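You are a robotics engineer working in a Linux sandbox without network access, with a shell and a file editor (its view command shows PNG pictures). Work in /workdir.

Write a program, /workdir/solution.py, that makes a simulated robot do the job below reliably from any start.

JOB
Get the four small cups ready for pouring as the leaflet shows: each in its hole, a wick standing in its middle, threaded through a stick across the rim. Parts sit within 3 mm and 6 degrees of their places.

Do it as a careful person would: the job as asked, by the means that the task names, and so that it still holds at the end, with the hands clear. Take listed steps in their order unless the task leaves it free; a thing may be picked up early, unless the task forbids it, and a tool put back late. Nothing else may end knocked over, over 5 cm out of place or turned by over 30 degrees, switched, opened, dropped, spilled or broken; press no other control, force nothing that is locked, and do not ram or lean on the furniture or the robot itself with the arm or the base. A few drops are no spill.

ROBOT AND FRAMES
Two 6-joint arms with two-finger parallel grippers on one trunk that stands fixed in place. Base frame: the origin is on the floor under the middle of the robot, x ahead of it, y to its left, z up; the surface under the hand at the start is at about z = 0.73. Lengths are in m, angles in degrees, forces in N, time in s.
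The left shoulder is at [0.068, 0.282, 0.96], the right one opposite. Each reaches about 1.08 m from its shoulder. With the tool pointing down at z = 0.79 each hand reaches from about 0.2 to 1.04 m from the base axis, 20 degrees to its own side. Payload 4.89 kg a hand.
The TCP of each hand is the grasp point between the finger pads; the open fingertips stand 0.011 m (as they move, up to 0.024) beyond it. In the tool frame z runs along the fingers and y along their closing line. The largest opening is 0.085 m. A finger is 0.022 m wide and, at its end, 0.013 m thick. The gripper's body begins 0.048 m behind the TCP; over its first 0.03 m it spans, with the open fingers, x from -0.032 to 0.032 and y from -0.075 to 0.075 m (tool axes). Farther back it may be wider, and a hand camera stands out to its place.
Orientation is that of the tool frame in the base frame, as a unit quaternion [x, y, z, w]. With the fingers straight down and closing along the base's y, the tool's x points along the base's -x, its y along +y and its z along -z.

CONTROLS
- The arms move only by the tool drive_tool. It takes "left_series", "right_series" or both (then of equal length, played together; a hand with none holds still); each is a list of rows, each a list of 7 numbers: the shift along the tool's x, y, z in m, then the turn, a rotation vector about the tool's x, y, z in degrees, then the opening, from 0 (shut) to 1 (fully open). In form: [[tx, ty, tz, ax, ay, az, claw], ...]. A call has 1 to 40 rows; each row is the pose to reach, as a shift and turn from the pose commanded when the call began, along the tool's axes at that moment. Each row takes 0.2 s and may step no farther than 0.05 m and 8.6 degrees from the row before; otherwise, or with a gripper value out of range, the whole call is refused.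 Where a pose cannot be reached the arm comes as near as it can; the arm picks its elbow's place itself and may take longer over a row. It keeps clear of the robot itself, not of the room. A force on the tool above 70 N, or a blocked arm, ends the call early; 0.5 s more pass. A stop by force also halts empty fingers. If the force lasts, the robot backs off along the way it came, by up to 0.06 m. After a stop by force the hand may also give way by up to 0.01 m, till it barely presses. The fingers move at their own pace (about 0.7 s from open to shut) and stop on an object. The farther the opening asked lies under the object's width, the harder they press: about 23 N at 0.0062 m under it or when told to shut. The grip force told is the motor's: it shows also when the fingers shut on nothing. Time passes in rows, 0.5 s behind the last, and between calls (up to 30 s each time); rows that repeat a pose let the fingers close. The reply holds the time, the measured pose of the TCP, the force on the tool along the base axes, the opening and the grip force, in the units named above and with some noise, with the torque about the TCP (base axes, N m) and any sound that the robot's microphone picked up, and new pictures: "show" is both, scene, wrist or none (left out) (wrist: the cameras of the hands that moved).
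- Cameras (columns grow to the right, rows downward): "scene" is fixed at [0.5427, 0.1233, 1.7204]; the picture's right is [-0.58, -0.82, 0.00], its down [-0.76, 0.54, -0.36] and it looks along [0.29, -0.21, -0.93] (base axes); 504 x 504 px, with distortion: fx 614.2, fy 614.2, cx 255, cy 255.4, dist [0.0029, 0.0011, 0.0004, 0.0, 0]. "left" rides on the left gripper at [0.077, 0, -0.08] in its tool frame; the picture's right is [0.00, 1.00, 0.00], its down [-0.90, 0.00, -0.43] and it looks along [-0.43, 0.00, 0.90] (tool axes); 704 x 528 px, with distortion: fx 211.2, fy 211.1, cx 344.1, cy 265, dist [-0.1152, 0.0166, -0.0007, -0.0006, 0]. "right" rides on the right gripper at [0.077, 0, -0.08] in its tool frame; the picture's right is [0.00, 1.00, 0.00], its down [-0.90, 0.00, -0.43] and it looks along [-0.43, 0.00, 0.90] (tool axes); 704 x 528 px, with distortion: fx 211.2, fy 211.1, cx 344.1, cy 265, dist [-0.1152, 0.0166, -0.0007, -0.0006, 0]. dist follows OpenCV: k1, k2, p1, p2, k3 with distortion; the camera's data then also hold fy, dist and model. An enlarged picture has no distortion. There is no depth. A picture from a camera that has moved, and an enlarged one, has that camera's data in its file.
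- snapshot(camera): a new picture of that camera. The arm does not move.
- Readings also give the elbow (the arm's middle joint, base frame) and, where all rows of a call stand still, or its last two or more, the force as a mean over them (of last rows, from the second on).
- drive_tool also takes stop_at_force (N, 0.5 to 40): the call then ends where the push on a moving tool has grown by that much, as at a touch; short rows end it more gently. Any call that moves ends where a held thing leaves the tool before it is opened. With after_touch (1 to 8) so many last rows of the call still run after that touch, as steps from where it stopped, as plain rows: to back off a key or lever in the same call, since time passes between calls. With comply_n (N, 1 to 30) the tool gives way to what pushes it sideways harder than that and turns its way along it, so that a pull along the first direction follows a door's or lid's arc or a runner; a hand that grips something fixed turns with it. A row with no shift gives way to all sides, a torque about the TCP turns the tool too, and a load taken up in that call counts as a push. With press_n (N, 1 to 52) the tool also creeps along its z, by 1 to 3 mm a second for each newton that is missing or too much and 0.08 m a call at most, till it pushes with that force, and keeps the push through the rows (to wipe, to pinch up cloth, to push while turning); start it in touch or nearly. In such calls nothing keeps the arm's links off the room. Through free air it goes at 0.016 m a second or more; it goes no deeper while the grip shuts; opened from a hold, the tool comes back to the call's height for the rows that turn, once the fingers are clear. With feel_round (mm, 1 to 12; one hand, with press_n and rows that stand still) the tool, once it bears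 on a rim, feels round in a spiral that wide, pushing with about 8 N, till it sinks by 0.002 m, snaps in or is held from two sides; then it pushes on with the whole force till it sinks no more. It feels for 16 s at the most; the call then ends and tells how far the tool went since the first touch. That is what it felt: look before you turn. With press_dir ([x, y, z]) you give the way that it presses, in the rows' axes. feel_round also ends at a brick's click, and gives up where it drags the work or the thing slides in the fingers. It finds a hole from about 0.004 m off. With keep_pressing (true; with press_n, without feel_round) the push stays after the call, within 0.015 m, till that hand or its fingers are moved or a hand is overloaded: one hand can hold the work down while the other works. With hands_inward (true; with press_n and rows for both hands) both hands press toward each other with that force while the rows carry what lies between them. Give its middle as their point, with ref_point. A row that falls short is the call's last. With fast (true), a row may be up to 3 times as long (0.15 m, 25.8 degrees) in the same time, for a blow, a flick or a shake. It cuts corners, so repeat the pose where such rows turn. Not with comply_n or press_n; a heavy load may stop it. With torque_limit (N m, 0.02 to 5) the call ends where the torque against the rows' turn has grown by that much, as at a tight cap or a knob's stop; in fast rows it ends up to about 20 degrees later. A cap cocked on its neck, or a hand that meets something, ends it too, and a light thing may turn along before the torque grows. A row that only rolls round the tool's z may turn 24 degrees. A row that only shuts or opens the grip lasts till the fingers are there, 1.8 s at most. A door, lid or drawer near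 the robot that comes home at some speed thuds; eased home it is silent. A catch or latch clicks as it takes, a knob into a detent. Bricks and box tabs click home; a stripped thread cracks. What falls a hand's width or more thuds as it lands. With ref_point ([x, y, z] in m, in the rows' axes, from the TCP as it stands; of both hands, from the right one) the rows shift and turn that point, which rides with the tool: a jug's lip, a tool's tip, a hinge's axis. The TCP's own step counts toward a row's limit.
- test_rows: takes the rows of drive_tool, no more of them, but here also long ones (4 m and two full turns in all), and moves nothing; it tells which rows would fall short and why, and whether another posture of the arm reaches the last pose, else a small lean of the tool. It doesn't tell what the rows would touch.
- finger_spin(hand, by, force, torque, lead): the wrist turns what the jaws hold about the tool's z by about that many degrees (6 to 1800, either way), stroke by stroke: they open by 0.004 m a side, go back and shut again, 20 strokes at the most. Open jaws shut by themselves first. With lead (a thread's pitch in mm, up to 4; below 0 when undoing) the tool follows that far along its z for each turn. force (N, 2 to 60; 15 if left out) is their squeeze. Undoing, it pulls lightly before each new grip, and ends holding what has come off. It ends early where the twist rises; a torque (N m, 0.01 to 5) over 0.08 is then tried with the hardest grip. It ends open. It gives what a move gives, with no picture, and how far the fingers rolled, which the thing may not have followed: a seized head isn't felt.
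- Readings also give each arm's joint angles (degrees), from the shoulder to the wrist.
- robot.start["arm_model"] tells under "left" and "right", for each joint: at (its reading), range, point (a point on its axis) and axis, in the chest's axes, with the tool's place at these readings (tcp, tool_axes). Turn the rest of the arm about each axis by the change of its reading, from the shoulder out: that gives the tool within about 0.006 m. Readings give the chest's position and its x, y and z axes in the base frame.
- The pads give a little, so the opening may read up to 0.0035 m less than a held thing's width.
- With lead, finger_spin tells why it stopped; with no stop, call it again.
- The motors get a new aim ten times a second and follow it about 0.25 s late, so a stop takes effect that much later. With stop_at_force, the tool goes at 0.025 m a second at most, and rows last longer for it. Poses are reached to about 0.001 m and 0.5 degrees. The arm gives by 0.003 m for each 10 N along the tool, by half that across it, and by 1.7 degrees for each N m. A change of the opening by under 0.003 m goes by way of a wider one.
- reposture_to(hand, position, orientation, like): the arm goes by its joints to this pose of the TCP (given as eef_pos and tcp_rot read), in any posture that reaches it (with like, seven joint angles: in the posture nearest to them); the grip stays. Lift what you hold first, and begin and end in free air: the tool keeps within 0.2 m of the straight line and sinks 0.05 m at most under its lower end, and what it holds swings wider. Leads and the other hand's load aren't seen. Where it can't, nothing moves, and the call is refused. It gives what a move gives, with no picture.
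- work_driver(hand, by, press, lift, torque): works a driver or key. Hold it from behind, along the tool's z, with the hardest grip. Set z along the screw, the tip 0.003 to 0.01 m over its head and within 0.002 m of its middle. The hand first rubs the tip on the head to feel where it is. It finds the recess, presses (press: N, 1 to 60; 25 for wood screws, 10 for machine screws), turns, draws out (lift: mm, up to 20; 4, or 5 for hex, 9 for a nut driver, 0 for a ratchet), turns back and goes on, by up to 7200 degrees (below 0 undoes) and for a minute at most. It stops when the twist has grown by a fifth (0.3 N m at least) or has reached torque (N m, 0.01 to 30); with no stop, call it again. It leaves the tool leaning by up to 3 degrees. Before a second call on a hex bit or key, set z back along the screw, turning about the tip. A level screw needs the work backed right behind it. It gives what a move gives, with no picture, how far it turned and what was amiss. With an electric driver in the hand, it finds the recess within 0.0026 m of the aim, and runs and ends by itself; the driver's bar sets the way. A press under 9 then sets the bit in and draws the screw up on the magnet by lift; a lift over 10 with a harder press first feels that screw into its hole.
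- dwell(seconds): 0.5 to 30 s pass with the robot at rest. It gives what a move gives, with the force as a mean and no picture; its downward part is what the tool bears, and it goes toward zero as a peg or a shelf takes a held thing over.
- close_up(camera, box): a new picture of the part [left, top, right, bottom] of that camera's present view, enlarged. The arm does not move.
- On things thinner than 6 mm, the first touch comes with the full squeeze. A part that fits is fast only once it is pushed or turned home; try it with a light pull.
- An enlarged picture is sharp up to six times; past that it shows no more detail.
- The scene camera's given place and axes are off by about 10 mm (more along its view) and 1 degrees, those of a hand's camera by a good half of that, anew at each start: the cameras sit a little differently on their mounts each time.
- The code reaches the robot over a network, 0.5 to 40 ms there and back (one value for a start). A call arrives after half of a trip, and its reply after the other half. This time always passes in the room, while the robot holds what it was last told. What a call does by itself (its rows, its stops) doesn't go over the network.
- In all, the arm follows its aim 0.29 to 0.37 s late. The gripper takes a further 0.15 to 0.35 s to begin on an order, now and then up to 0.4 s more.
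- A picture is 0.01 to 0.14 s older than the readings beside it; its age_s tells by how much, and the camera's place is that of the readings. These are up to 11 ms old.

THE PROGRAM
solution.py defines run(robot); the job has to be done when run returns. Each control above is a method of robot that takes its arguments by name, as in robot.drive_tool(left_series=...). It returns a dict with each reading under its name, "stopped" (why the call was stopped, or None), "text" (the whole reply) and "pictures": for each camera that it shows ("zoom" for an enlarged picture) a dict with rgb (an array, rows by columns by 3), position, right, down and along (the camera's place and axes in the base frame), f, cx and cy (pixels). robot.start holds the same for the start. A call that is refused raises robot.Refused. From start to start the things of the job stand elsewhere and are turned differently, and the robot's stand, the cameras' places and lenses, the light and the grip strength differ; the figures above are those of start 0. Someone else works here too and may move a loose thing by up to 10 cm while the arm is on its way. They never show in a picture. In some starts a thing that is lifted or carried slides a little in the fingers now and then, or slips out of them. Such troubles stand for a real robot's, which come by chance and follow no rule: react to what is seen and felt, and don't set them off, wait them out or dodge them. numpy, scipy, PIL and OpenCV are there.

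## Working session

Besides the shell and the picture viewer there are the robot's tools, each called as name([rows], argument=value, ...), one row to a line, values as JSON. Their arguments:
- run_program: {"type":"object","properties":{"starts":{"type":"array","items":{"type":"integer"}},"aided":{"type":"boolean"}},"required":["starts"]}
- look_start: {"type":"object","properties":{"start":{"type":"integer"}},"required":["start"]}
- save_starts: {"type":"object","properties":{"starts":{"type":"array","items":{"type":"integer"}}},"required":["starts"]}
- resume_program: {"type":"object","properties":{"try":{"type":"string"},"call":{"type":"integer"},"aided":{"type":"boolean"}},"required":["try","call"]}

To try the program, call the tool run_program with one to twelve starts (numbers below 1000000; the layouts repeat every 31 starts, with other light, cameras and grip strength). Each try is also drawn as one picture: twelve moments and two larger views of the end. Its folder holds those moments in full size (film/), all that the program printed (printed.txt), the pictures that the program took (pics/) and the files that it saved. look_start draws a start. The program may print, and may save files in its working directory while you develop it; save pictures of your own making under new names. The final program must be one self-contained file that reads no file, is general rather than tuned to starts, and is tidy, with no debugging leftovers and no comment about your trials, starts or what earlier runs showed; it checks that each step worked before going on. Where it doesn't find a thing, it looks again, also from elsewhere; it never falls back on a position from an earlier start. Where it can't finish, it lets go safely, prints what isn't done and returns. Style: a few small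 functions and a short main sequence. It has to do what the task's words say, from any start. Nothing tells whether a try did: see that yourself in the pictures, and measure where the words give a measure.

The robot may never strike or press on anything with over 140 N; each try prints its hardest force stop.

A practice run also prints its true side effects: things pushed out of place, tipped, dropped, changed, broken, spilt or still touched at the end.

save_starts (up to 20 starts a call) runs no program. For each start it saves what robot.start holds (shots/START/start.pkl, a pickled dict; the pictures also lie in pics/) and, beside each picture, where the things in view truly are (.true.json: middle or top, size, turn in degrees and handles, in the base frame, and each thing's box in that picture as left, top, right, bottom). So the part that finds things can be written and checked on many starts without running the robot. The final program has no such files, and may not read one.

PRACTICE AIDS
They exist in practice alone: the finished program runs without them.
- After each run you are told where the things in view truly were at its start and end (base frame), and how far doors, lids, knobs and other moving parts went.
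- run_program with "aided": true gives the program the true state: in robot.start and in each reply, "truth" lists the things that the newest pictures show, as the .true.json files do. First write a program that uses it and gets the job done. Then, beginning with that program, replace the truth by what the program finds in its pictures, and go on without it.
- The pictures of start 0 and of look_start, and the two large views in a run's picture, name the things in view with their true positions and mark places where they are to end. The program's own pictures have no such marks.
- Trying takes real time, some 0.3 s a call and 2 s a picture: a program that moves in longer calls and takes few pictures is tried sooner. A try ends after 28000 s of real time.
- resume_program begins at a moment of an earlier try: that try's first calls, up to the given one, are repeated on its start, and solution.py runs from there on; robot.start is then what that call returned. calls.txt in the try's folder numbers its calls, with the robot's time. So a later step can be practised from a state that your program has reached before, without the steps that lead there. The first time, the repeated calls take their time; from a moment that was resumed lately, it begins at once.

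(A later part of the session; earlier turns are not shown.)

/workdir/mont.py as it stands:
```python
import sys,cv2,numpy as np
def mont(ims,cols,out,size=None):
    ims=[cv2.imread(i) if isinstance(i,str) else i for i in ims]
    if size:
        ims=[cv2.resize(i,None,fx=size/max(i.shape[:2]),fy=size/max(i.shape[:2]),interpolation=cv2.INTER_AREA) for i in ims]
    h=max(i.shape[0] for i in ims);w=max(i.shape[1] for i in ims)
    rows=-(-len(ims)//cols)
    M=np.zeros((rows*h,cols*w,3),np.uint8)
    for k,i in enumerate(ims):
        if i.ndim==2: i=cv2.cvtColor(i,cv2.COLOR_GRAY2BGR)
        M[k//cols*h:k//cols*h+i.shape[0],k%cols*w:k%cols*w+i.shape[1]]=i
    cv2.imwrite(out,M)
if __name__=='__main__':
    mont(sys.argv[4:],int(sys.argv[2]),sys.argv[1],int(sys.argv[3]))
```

```bash
cd /workdir; cat > lg.sh <<'E'
#!/bin/bash
# short log: drop routine good lines
grep -v "see  holder\|True \[.*old$" runs/$1/printed.txt | sed 's/ in-hand change/ ih/; s/ true y[-0-9.]* / /' | cut -c1-${2:-170}
E
chmod +x lg.sh; ./lg.sh 011_start22 | head -75; for s in 0 17 19; do echo == $s; grep -n "Looking\|Giving\|MOVED\|DRAG\|False\|stop:\|text:" runs/011_start$s/printed.txt | cut -c1-170; done
```

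```text
  holder 0.41 (735.7 -3.0 767.0 y0.3 t0.0)
  cal left (736.7 -4.6 767.3 y-0.2 t0.0) 0.61 [3.  1.4 1.2] [-0.3 -0.4  0.7]
  cal right (737.3 -4.8 767.3 y-0.1 t0.0) 0.51 [ 2.3  6.  -0.7] [0.1 0.4 0.2]
  level Board 0.49 (785.0 -19.7 739.3 y0.0 t0.0)
  level Leaflet 0.58 (975.7 -2.6 733.3 y3.7 t0.0)
  stock 37s views 9 call 46
     green cup (844.8 119.4 739.3 y0.0 t0.3) err [-0.4 -0.5  0.3] t0
     blue cup (845.3 -129.6 739.4 y0.0 t0.3) err [ 0.3 -0.5  0.4] t0
     yellow cup (845.0 36.1 739.6 y0.0 t0.5) err [-0.2 -0.7  0.6] t0
     wick (762.6 197.4 738.8 y-0.0 t0.4) err [-0.5  0.  -0.2] t0
     wick (719.5 245.4 738.7 y-0.0 t0.3) err [-0.3  0.5 -0.3] t0
     wick (805.7 245.3 738.7 y0.0 t0.6) err [ 0.1  0.  -0.3] t0
     stick (789.2 -351.3 736.4 y78.0 t7.9) err [ 0.2 -0.3 -0.6] t7
     stick (672.6 -239.7 739.9 y-18.0 t9.6) err [0.6 0.3 0.9] t9
     stick (913.4 -340.4 736.7 y-22.2 t8.4) err [ 0.4 -0.4 -0.3] t13
     stick (927.9 -177.4 730.9 y84.8 t2.5) err [ 0.9 -0.4 -1.1] t0
  stock 24s views 21 call 71
     green cup (844.8 119.4 739.3 y0.0 t0.0) err [-0.2 -0.6  0.3] t0
     blue cup (845.3 -129.6 739.3 y0.0 t0.0) err [ 0.3 -0.6  0.3] t0
     yellow cup (845.0 36.1 739.3 y0.0 t0.0) err [ 0.  -0.9  0.3] t0
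     wick (762.6 197.4 739.3 y-0.0 t0.0) err [-0.4  0.4  0.3] t0
     wick (719.5 245.4 739.3 y-0.0 t0.0) err [-0.5  0.4  0.3] t0
     wick (805.7 245.3 739.3 y0.0 t0.0) err [-0.3  0.3  0.3] t0
     stick (789.2 -351.3 738.6 y78.0 t7.9) err [ 0.2 -0.3  1.6] t7
     stick (672.6 -239.7 739.9 y-18.0 t9.6) err [0.6 0.3 0.9] t9
     stick (913.4 -340.4 736.8 y-22.2 t8.4) err [ 0.4 -0.4 -0.2] t13
     stick (927.9 -177.4 731.8 y84.8 t0.0) err [ 0.9 -0.4 -0.2] t0
     orange cup (844.9 -47.5 739.4 y-0.0 t0.6) err [-0.2 -1.2  0.4] t0
     wick (849.4 196.5 739.2 y-0.0 t0.5) err [ 0.3 -0.9  0.2] t0
    see  green cup [33, 34] True 0.77 (844.9 119.8 739.2 y0.0 t0.0) err [-0.1 -0.2  0.2] t0
  plan 0s c0.6 left green cup -> 1 grip [ 0.  0. 62.] open 73 yaw/lean -30 0 -> -30 0 call 76
    see  green cup [35] True 0.75 (844.8 119.5 739.3 y0.0 t0.0) err [-0.2 -0.5  0.3] t0
    picked w53.1 f2.0 vs plan [-0.1  0.2  0.6]
    see held green cup [36] True 0.69 (847.0 116.8 856.1 y-31.3 t0.9) err [ 1.5 -1.1 -0.9] t0 ih [-2.   0.4  0.8] [-0.2 -1.   1.2] w53.1
    see held green cup [37] True 0.71 (737.2 37.9 776.4 y-30.1 t0.7) err [ 0.4 -0.4 -0.6] t1 ih [ 0.8  0.  -0.3] [ 0.1  0.5 -0.3] w53.1
    release at [-0.1  0.8 -1. ] touch call 89
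    see  green cup [38, 39] True 0.64 (735.6 38.4 747.8 y-30.0 t0.9) err [0.1 1.1 0.8] t0
  => green cup 1 True [-0.8  1.2] new
    see  blue cup [40, 41] True 0.76 (845.2 -129.0 739.6 y0.0 t0.3) err [0.1 1.1 0.6] t0
  plan 0s c1.0 right blue cup -> 2 grip [ 0.  0. 62.] open 73 yaw/lean 30 0 -> 30 0 call 100
    see  blue cup [42] True 0.71 (845.1 -128.7 739.3 y0.0 t0.0) err [0.1 1.3 0.3] t0
    picked w52.9 f2.0 vs plan [ 0.8 -0.1  0.3]
    see held blue cup [43] True 0.72 (845.1 -126.7 855.5 y29.7 t0.2) err [ 1.   1.3 -0.5] t0 ih [-0.2  0.6  0.2] [ 0.  -0.1  0.2] w52.9
    see held blue cup [44] True 0.77 (736.1 -45.8 777.4 y30.2 t0.1) err [ 0.   1.1 -0.6] t0 ih [ 0.2  0.1 -0.1] [-0.1  0.1 -0.5] w52.9
      stop: stopped in row 8 (right hand): the held thing left the tool; the commanded pose is now the [737.3 -46.4 808.1] [0.6, -0.1, 0.1]
    release at [-0.5 -0.2 -1.7] touch call 113
    see  blue cup [45, 46] True 0.57 (736.2 -47.8 747.7 y29.5 t1.9) err [0.3 0.2 0.7] t0
  => blue cup 2 True [-0.9 -1. ] new
    see  yellow cup [47, 48] True 0.80 (845.0 37.0 739.3 y0.0 t0.1) err [-0.1  1.   0.3] t0
  plan 0s c0.6 left yellow cup -> 3 grip [ 0.  0. 62.] open 73 yaw/lean -30 0 -> -45 0 call 124
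    see  yellow cup [49] True 0.76 (845.1 36.7 739.3 y0.0 t0.0) err [0.1 0.7 0.3] t0
    picked w52.8 f2.2 vs plan [ 0.5 -0.   0.1]
    see held yellow cup [50] True 0.72 (846.1 36.9 856.7 y-30.4 t0.3) err [ 0.   0.  -0.3] t0 ih [-1.2 -0.2  0.4] [ 0.3 -0.3  0.4] w52.8
    see held yellow cup [51] True 0.70 (737.0 -128.2 777.9 y-45.2 t0.2) err [-0.1 -0.1 -0.1] t0 ih [ 0.2 -0.1 -0.2] [-0.1 -0.1  0.3] w52.8
    release at [ 0.6  0.1 -1. ] touch call 137
    see  yellow cup [52, 53] True 0.69 (737.3 -128.7 747.5 y-45.2 t0.2) err [0.4 0.3 0.5] t0
  => yellow cup 3 True [0.4 0.2] new
    see  orange cup [54, 55] True 0.78 (845.3 -46.0 739.2 y-0.0 t0.3) err [0.2 1.1 0.2] t0
  plan 0s c0.3 right orange cup -> 0 grip [ 0.  0. 62.] open 73 yaw/lean 30 0 -> 45 0 call 148
    see  orange cup [56] True 0.73 (844.9 -45.8 739.3 y-0.0 t0.0) err [-0.1  1.2  0.3] t0
      stop: stopped in row 3 (right hand): the held thing left the tool; the commanded pose is now the [844.4 -45.6 800.8] [-0.3, -0.5, -0.4]
    picked w52.9 f0.5 vs plan [-0.6  0.3 -0.5]
Looking again: the orange cup is not in the fingers as it was.
    release at [102.9 118.7 -10.3] touch call 160
  stock 43s views 58 call 187
     orange cup (839.0 -10.4 738.7 y0.4 t1.2) err [ 0.2  0.  -0.3] t0
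     wick (762.6 197.4 738.9 y-0.0 t0.6) err [-0.3 -0.1 -0.1] t0
     wick (805.7 245.2 739.2 y0.0 t0.7) err [0.2 0.1 0.2] t0
     stick (789.1 -351.3 736.2 y78.0 t7.9) err [ 0.1 -0.3 -0.8] t7
     stick (913.3 -340.4 736.5 y-22.2 t8.2) err [ 0.3 -0.4 -0.5] t13
     stick (672.4 -239.6 739.4 y-17.8 t9.8) err [0.4 0.4 0.4] t9
     stick (927.6 -177.7 730.7 y85.2 t2.0) err [ 0.6 -0.7 -1.3] t0
    see  green cup [70, 71] True 0.64 (736.8 38.1 747.3 y-30.0 t0.6) err [0.6 0.9 0.3] t0
    see  blue cup [72, 73] True 0.66 (736.4 -46.5 747.3 y29.5 t0.2) err [0.4 0.4 0.3] t0
    see  yellow cup [74, 75] True 0.69 (737.2 -128.6 747.5 y-45.2 t0.2) err [0.3 0.3 0.5] t0
== 0
33:      stop: stopped in row 3 (left hand): the held thing left the tool; the commanded pose is now the  [894.9 118.6 800.8] [-0.7, 0.4, 1.7]
52:  => blue cup 2 False [-2.1 -0.3] new
55:      stop: stopped in row 3 (left hand): the held thing left the tool; the commanded pose is now the  [785.5 -45.8 809.3] [0.1, 0.3, 0.4]
57:Looking again: the blue cup is not in the fingers as it was.
94:      stop: stopped in row 3 (left hand): the held thing left the tool; the commanded pose is now the  [895.   36.7 799.9] [-0.4, 0.2, 1.6]
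126:  => wick 3 False [-0.   0.1] new
164:  => wick 1 False [-0.4 -0.5] new
219:  => stick 1 False [ 0.7 -0.1] new
248:  => stick 2 False [1.9 0.3] new
264:  DRAG right (802.8 -331.8 736.1 y-0.1 t32.8) -> (802.7 -356.8 731.2 y-0.1 t0.0) (np.float64(89.9396797769124), array([ 0., -0.,  0.])) call 551
267:  DRAG right (802.6 -348.5 731.2 y0.7 t0.0) -> (803.0 -373.5 731.2 y0.7 t0.0) (np.float64(90.73732680775156), array([ 0.,  0., -0.])) call 561
283:  => stick 3 False [ 0.9 -1.7] new
297:  => stick 3 False [ 1.5 -1. ] new
300:Looking again: the fingers met something beside the stick.
322:  => stick 2 False [1.8 0.3] old
351:  => stick 2 False [2.1 0.3] new
356:  => wick 3 False [-0.2 -1.6] old
359:    MOVED before the pick
360:    see  wick [233, 234] False 0.34 (822.4 -122.1 759.3 y14.2 t24.9) err [16.9  4.6  3.1] true y-11.0 t0
361:Looking again: the wick is not where it was.
406:  => wick 2 False [-0.2 -0.3] old
432:  => wick 2 False [-0.4 -0.8] new
438:    MOVED before the pick
442:    MOVED before the pick
443:    see  wick [299, 300] False 0.26 (598.6 -382.3 738.9 y0.0 t0.0) err [-188.4 -251.3  -13.1] true y-11.0 t0
444:Giving up: the wick is not where it was.
== 17
33:      stop: stopped in row 3 (left hand): the held thing left the tool; the commanded pose is now the  [877.3  63.6 801.6] [-0.6, -0.2, 1.1]
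45:      stop: stopped in row 3 (right hand): the held thing left the tool; the commanded pose is now the [ 938.6 -196.2  801.4] [0.1, -0.2, 0.1]
47:Looking again: the blue cup is not in the fingers as it was.
91:      stop: stopped in row 3 (right hand): the held thing left the tool; the commanded pose is now the [ 688.3 -209.3  760. ] [0.9, 1.0, 2.5]
92:      stop: stopped in row 7 (right hand): the held thing left the tool; the commanded pose is now the [ 683.  -201.6  793.6] [-0.8, 0.1, -0.5]
93:Looking again: the right hand was stopped: stopped in row 7 (right hand): the held thing left the tool; the commanded pose is now the measured one.
147:    MOVED before the pick
151:    MOVED before the pick
167:    see held wick [139] False 0.06 (812.3 146.0 857.5 y-105.0 t0.0) err [0.3 0.  1.5] true y1.0 t0 in-hand change [ 0.3  0.2 -0.1] [0. 0. 0.] w2.4
168:Looking again: the wick is not in the fingers as it was.
211:    see  wick [180, 181] False 0.35 (591.5 -437.9 739.9 y0.0 t0.0) err [-298.5 -457.9    0.9] true y3.0 t0
212:Giving up: the wick is not where it was.
== 19
55:      stop: stopped in row 8 (right hand): the held thing left the tool; the commanded pose is now the [846.2 -14.3 848.5] [0.7, -0.1, -1.8]
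56:Looking again: the right hand was stopped: stopped in row 8 (right hand): the held thing left the tool; the commanded pose is now the measured one.
118:  => wick 3 False [-2.1 -0.4] new
184:  => stick 0 False [ 1.5 -0.4] new
201:    see  stick [139] False 0.35 (897.8 -303.1 739.6 y4.1 t9.3) err [-60.2  17.9   7.6] true y-177.0 t0
202:Looking again: the stick is not where it was.
258:  => stick 2 False [ 2.2 -0.8] new
261:      stop: stopped in row 3 (left hand): the held thing left the tool; the commanded pose is now the  [739.2 -99.1 835.3] [0.2, 0.0, 0.4]
262:Looking again: the fingers missed the stick.
278:  => stick 1 False [1.1 0.6] old
283:  => wick 2 False [14.9 -9.5] old
313:    see  wick [215, 216] False 0.34 (763.1 -111.4 762.1 y152.8 t21.5) err [ 11.4 -10.9   7. ] true y-14.0 t0
319:    see  wick [219, 220] False 0.38 (763.1 -111.4 762.1 y152.8 t21.5) err [ 11.4 -10.9   7. ] true y-14.0 t0
320:Giving up: the wick is not where it was.
```

```bash
cd /workdir && ./lg.sh 011_start22 | grep -v "^     [a-z]\|=> .* old" | sed -n '50,90p'; echo; sed -n '50,62p' runs/011_start19/printed.txt | cut -c1-200; grep -n "cup (" runs/011_start19/printed.txt | head -12 | cut -c1-150; grep -h "picked\|width\|grip" runs/00[456]*/printed.txt | head -20 | cut -c1-150
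```

```text
    see  yellow cup [92, 93] True 0.65 (736.3 -129.3 747.7 y-45.2 t1.7) err [0.  0.3 0.7] t0
    see  orange cup [94, 95] True 0.63 (840.3 -10.8 738.9 y0.4 t1.9) err [ 0.7  1.1 -0.1] t0
  plan 0s c0.3 right orange cup -> 0 grip [ 0.  0. 62.] open 73 yaw/lean 30 0 -> 45 0 call 241
    see  orange cup [96] True 0.55 (839.3 -9.4 739.3 y0.4 t0.0) err [0.3 1.6 0.3] t0
      stop: stopped in row 3 (right hand): the held thing left the tool; the commanded pose is now the [839.7  -9.7 802.1] [-0.1, 0.3, 0.2]
    picked w52.4 f0.7 vs plan [ 0.  -0.4  0.8]
    see held orange cup [97] True 0.78 (839.0 -10.6 856.7 y28.7 t0.2) err [-0.1  0.4  0.7] t0 ih [ 0.1  0.2 -0.3] [ 0.1 -0.1  1.6] w52.4
    see held orange cup [98] True 0.77 (738.2 120.0 777.6 y46.0 t0.2) err [ 0.2  1.1 -0.4] t0 ih [ 0.  -0.   0.4] [ 0.   0.2 -1.3] w52.4
    release at [-0.6  0.4 -1.2] touch call 256
    see  orange cup [99, 100] True 0.59 (742.0 121.2 744.1 y44.6 t5.5) err [ 3.   2.4 -3. ] t0
  => orange cup 0 False [2.  1.4] new
  plan 0s c1.1 left orange cup -> 0 grip [ 0.  0. 62.] open 73 yaw/lean -31 5 -> -30 0 call 262
    see  orange cup [101] True 0.41 (739.2 119.7 752.1 y46.9 t5.5) err [0.3 0.8 4.9] t0
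    MOVED before the pick
    see  orange cup [102, 103] True 0.58 (737.3 119.5 747.2 y46.7 t2.0) err [0.3 1.  0.2] t0
  plan 0s c0.9 left orange cup -> 0 grip [ 0.  0. 62.] open 73 yaw/lean -43 0 -> -30 0 call 270
    see  orange cup [104] True 0.56 (736.9 119.1 747.2 y46.7 t0.0) err [0.9 0.1 0.2] t0
    picked w53.1 f2.0 vs plan [-0.2  0.1  0.4]
    see held orange cup [105] True 0.76 (737.7 117.7 855.4 y-44.1 t0.5) err [ 2.  -1.5 -2.6] t0 ih [-1.1 -0.   2.3] [0.2 0.5 0.8] w53.1
    see held orange cup [106] True 0.75 (737.5 120.7 777.8 y-30.5 t0.3) err [ 1.6 -0.4 -2.2] t0 ih [ 0.  -0.1  0. ] [0.1 0.  0.2] w53.1
    release at [ 0.6  0.2 -2.4] touch call 283
    see  orange cup [107, 108] True 0.55 (733.4 123.2 747.6 y-29.8 t4.4) err [-1.6  1.   0.5] t0
  => orange cup 0 False [-1.6  2.1] new
  plan 0s c1.2 left orange cup -> 0 grip [ 0.  0. 62.] open 73 yaw/lean -30 4 -> -30 0 call 289
    see  orange cup [109] True 0.56 (733.1 122.7 747.6 y-24.6 t4.4) err [-1.8  0.6  0.5] t0
    MOVED before the pick
    see  orange cup [110, 111] True 0.59 (735.7 121.2 746.5 y-24.6 t2.2) err [-0.3 -0.2 -0.6] t0
  plan 0s c1.0 left orange cup -> 0 grip [ 0.  0. 62.] open 73 yaw/lean -40 0 -> -30 0 call 296
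    see  orange cup [112] True 0.58 (737.4 120.2 746.5 y-24.6 t0.0) err [ 0.4 -0.8 -0.5] t0
    picked w52.9 f2.3 vs plan [ 0.2 -0.   0.2]
    see held orange cup [113] True 0.76 (737.0 119.2 855.1 y-43.7 t0.5) err [ 1.2 -1.  -1.9] t0 ih [-3.1  0.1  1.2] [0.1 0.4 4. ] w52.9
    see held orange cup [114] True 0.75 (737.0 121.2 779.0 y-29.7 t0.7) err [ 1.6 -0.6 -0. ] t1 ih [ 0.5  0.  -1.8] [ 0.  -0.4 -0.4] w52.9
    release at [ 0.2  0.1 -0.8] touch call 313
    see  orange cup [115, 116] True 0.52 (728.7 122.2 748.7 y-30.0 t7.7) err [-3.2  1.4  1.4] t0
  => orange cup 0 False [-4.2  1.5] new
  plan 0s c1.1 left orange cup -> 0 grip [ 0.  0. 62.] open 73 yaw/lean -30 8 -> -30 0 call 319
    see  orange cup [117] True 0.48 (736.6 116.4 748.2 y-47.9 t3.7) err [ 0.7 -1.6  1.2] t0
    MOVED before the pick
    see  orange cup [118, 119] True 0.58 (736.5 119.8 748.0 y-47.9 t0.2) err [ 0.6 -0.1  1. ] t0
  plan 0s c1.1 left orange cup -> 0 grip [ 0.  0. 62.] open 73 yaw/lean -33 0 -> -30 0 call 326
    see  orange cup [120] True 0.54 (736.7 120.2 748.0 y-47.9 t0.0) err [0.7 0.2 1. ] t0

    see  blue cup [40, 41] True 0.69 (737.1 -97.7 748.1 y29.8 t0.8) err [ 0.2 -0.2  1.1] true y82.0 t0
  => blue cup 2 True [-0.1 -0.6] new
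    see  yellow cup [42, 43] True 0.80 (845.2 -13.3 739.2 y0.0 t0.2) err [ 0.1 -0.2  0.2] true y120.0 t0
  plan 0s c0.6 right yellow cup -> 3 grip [ 0.  0. 62.] open 73 yaw/lean 30 0 -> 30 0 call 128
    see  yellow cup [44] True 0.74 (844.9 -13.3 739.2 y0.0 t0.0) err [-0.1 -0.3  0.2] true y120.0 t0
      stop: stopped in row 8 (right hand): the held thing left the tool; the commanded pose is now the [846.2 -14.3 848.5] [0.7, -0.1, -1.8]
Looking again: the right hand was stopped: stopped in row 8 (right hand): the held thing left the tool; the commanded pose is now the measured one.
  stock 34s views 45 call 163
     yellow cup (846.0 -13.6 739.3 y0.0 t0.2) err [-0.  -0.5  0.3] true y120.0 t0
     wick (849.2 147.0 738.9 y-0.0 t0.2) err [ 0.2 -0.2 -0.1] true y0.0 t0
     wick (763.1 147.2 738.7 y-0.0 t0.2) err [ 0.   0.1 -0.3] true y0.0 t0
     wick (806.1 195.1 739.0 y0.0 t0.4) err [ 0.2 -0.2 -0. ] true y0.0 t0
     stick (884.6 -374.6 740.5 y24.1 t1.1) err [-0.4 -0.6  0.5] true y25.0 t0
7:     orange cup (845.3 -96.7 739.1 y-0.0 t0.3) err [ 0.1 -0.6  0.1] true y0.0 t0
8:     green cup (845.0 69.5 739.3 y0.0 t0.1) err [-0.1 -0.4  0.3] true y40.0 t0
9:     blue cup (900.1 -223.2 736.4 y-0.3 t15.7) err [ 0.5 -0.1  0.2] true y66.0 t16
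10:     yellow cup (845.5 -13.5 739.2 y0.0 t0.2) err [ 0.4 -0.4  0.2] true y120.0 t0
58:     yellow cup (846.0 -13.6 739.3 y0.0 t0.2) err [-0.  -0.5  0.3] true y120.0 t0
76:     yellow cup (846.0 -13.6 739.2 y0.0 t0.0) err [-0.  -0.6  0.2] true y120.0 t0
left_width: 0.0852
left_gripper_force: 0.1
right_width: 0.0853
right_gripper_force: 0.1
left_width: 0.002
left_gripper_force: 32.7
right_width: 0.0724
right_gripper_force: 0.0
grip r t 139.0 p [ 0.6717 -0.2387  0.763 ] err [0.  0.4 0.4] [ 0.1 -0.   0. ] w 0.0178 17.6 F [0.9 1.2 2.1]  
```

```bash
cd /workdir && python3 dv.py 011_start22 3 600 57 195 196 197 208 209
```

```text
(no output)
```

View /workdir/v/a.png

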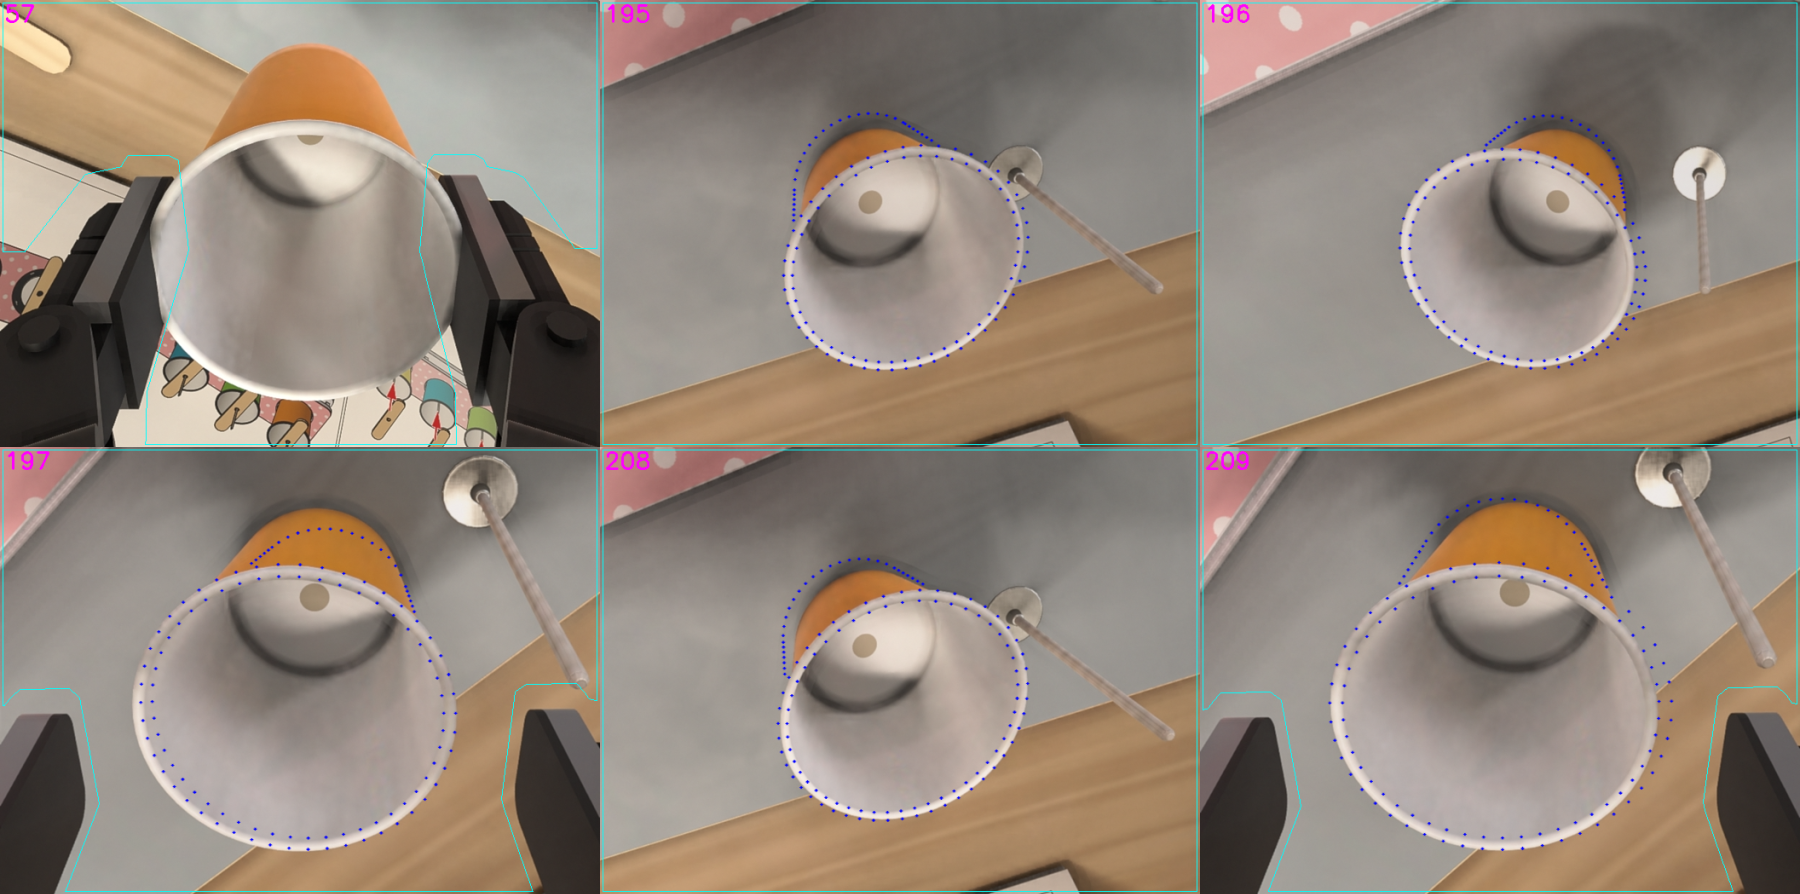

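```bash
cd /workdir && cat > t12.py <<'E'
import pickle,numpy as np,sys
L=pickle.load(open('/workdir/runs/%s/log.pkl'%sys.argv[1],'rb'))
last=None
for k,e in enumerate(L):
    F=[f for f in e.get('fits',[]) if f[0]=='Cup']
    if not F and k!=57: continue
    p=F[0][1][:3,3] if F else e['tool'][:3,3]
    T=[t for t in e['truth'] if 'paper cup' in t['name']]
    if not T: continue
    t=min(T,key=lambda t:np.linalg.norm(np.subtract(t['centre'],p)[:2]))
    s=(t['size'],round(e['width']*1000,1) if e['width']<0.06 else '',{a:b for a,b in t.items() if a not in('name','centre','size','yaw','tilt','foot_top_z')})
    if s!=last and k<130: print(k,t['centre'],t['yaw'],*s)
    last=s
E
python3 t12.py 011_start22; grep -n "0.052\|squeeze\|narrow" explore.py base.py exp1.py t[0-9].py runs/00[2456]*/solution.py | head -20 | cut -c1-200
```

```text
33 [0.845, 0.12, 0.77] 40.0 [0.059, 0.058, 0.062]  {}
36 [0.845, 0.118, 0.888] 40.0 [0.059, 0.058, 0.062] 53.1 {}
38 [0.736, 0.037, 0.778] 42.0 [0.059, 0.058, 0.062]  {}
43 [0.844, -0.128, 0.887] 81.0 [0.059, 0.058, 0.062] 52.9 {}
45 [0.736, -0.047, 0.778] 81.0 [0.059, 0.058, 0.062]  {}
50 [0.846, 0.037, 0.888] 121.0 [0.059, 0.058, 0.062] 52.8 {}
52 [0.737, -0.129, 0.778] 107.0 [0.059, 0.058, 0.062]  {}
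57 [0.845, -0.043, 0.89] 1.0 [0.059, 0.058, 0.062] 52.9 {}
70 [0.736, 0.037, 0.778] 42.0 [0.059, 0.058, 0.062]  {}
97 [0.839, -0.011, 0.887] 4.0 [0.059, 0.058, 0.062] 52.4 {}
99 [0.736, 0.119, 0.778] 20.0 [0.059, 0.058, 0.062]  {}
105 [0.736, 0.119, 0.889] 19.0 [0.059, 0.058, 0.062] 53.1 {}
107 [0.737, 0.121, 0.778] 34.0 [0.059, 0.058, 0.062]  {}
113 [0.736, 0.12, 0.888] 34.0 [0.059, 0.058, 0.062] 52.9 {}
115 [0.736, 0.12, 0.778] 48.0 [0.059, 0.058, 0.062]  {}
runs/005_start22/solution.py:65:    for w in (0.060,0.056,0.052):
runs/005_start22/solution.py:66:        R.move(w=w,hold=4,tag='squeeze')
```

```bash
cd /workdir && sed -n 55,85p runs/005_start22/solution.py | cut -c1-200; grep -i "squeeze" -A3 runs/005_start22/printed.txt | cut -c1-220 | head -30; python3 dv.py 011_start22 4 450 54 56 94 95 96 97 99 100
```

```text
    R.go([0.66,-0.12,0.80],down(),w=0.028)
    R.move([0.66,-0.12,0.762])
    R.move([0.66,-0.12,0.745],step=0.002,stop_at_force=2,tag='touch')
    R.move(hold=3,tag='still')
    R.move(R.p+[0,0,0.005]);R.move(R.p+[0.0003,0,0]);R.move(R.p+[0,0.0003,0]);R.move(R.p+[-0.001,-0.001,0])
    R.move([0.66,-0.12,0.88],w=0.072)
    # cup: blue to hole 3
    c=np.array([0.845,-0.129])
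    R.go([*c,0.86],down());R.zoom([244,190,444,340],'cup')
    R.go([*c,0.801])
    for w in (0.060,0.056,0.052):
        R.move(w=w,hold=4,tag='squeeze')
    R.move([*c,0.85]);r=R.zoom([244,230,444,400],'cuphand');show(r,'cup',c)
    h=np.array([0.737,-0.005-0.04])
    R.go([*h,0.85]);r=R.zoom([244,230,444,400],'cuphand');show(r,'paper cup',h)
    R.move([*h,0.82]);R.move([*h,0.795],step=0.002,stop_at_force=2,tag='seat')
    r=R.zoom([244,230,444,400],'cuphand');show(r,'paper cup',h)
    R.move(w=0.072,hold=3);R.move([*h,0.87]);r=R.zoom([244,190,444,340],'cupdone');show(r,'paper cup',h);show(r,'holder',h)
    R.move([0.7,-0.35,0.95])
    print('real',time.time()-t0)
    # wick
    w=np.array([0.72,0.245])
    L.go([*w,0.88],down(),w=0.02);L.zoom([285,225,403,345],'wick')
    L.go([*w,0.835]);L.move(w=0,hold=4);L.zoom([285,240,403,360],'wickhand')
    L.move([*w,0.92]);r=L.zoom([285,240,403,360],'wickhand');show(r,'wick',w)
    L.go([*h,0.92]);r=L.zoom([285,240,403,360],'wickhand');show(r,'wick',h)
    L.go([*h,0.855]);L.move([*h,0.83],step=0.002,stop_at_force=2,tag='wickdown');r=L.zoom([285,240,403,360],'wickin');show(r,'wick',h)
    print(L.last['text'])
    L.move(w=0.02,hold=4);L.move([*h,0.88]);r=L.zoom([285,225,403,345],'wickdone');show(r,'wick',h)
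    L.move([0.6,0.35,1.0],down())
    pickle.dump(LOG,open('log.pkl','wb'))
squeeze r t 60.8 p [ 0.8442 -0.1287  0.8005] err [0. 0. 0.] [0.  0.  0.6] w 0.061 0.0 F [ 0.3 -0.7 -0.3]  
squeeze r t 62.8 p [ 0.8442 -0.1287  0.8006] err [0.  0.  0.1] [0. 0. 0.] w 0.0571 0.4 F [-0.8 -0.3  0.8]  
squeeze r t 64.7 p [ 0.8441 -0.1289  0.8014] err [-0.1 -0.2  0.8] [0. 0. 0.] w 0.0525 2.5 F [-0.7 -0.5  1.8]  
 r t 65.8 p [ 0.8444 -0.1298  0.848 ] err [-0.6 -0.8 -2. ] [0. 0. 0.] w 0.0522 2.0 F [-0.7  0.1  0.8]  
   TRUE {'name': 'small paper cup', 'centre': [0.845, -0.13, 0.817], 'size': [0.059, 0.058, 0.062], 'yaw': 78.0, 'tilt': 0, 'foot_top_z': [0.786, 0.848]}
 r t 67.3 p [ 0.7361 -0.0435  0.85  ] err [-0.9  1.5  0. ] [-0.1 -0.1  0. ] w 0.0522 1.5 F [-0.2  1.  -0.4]  
```

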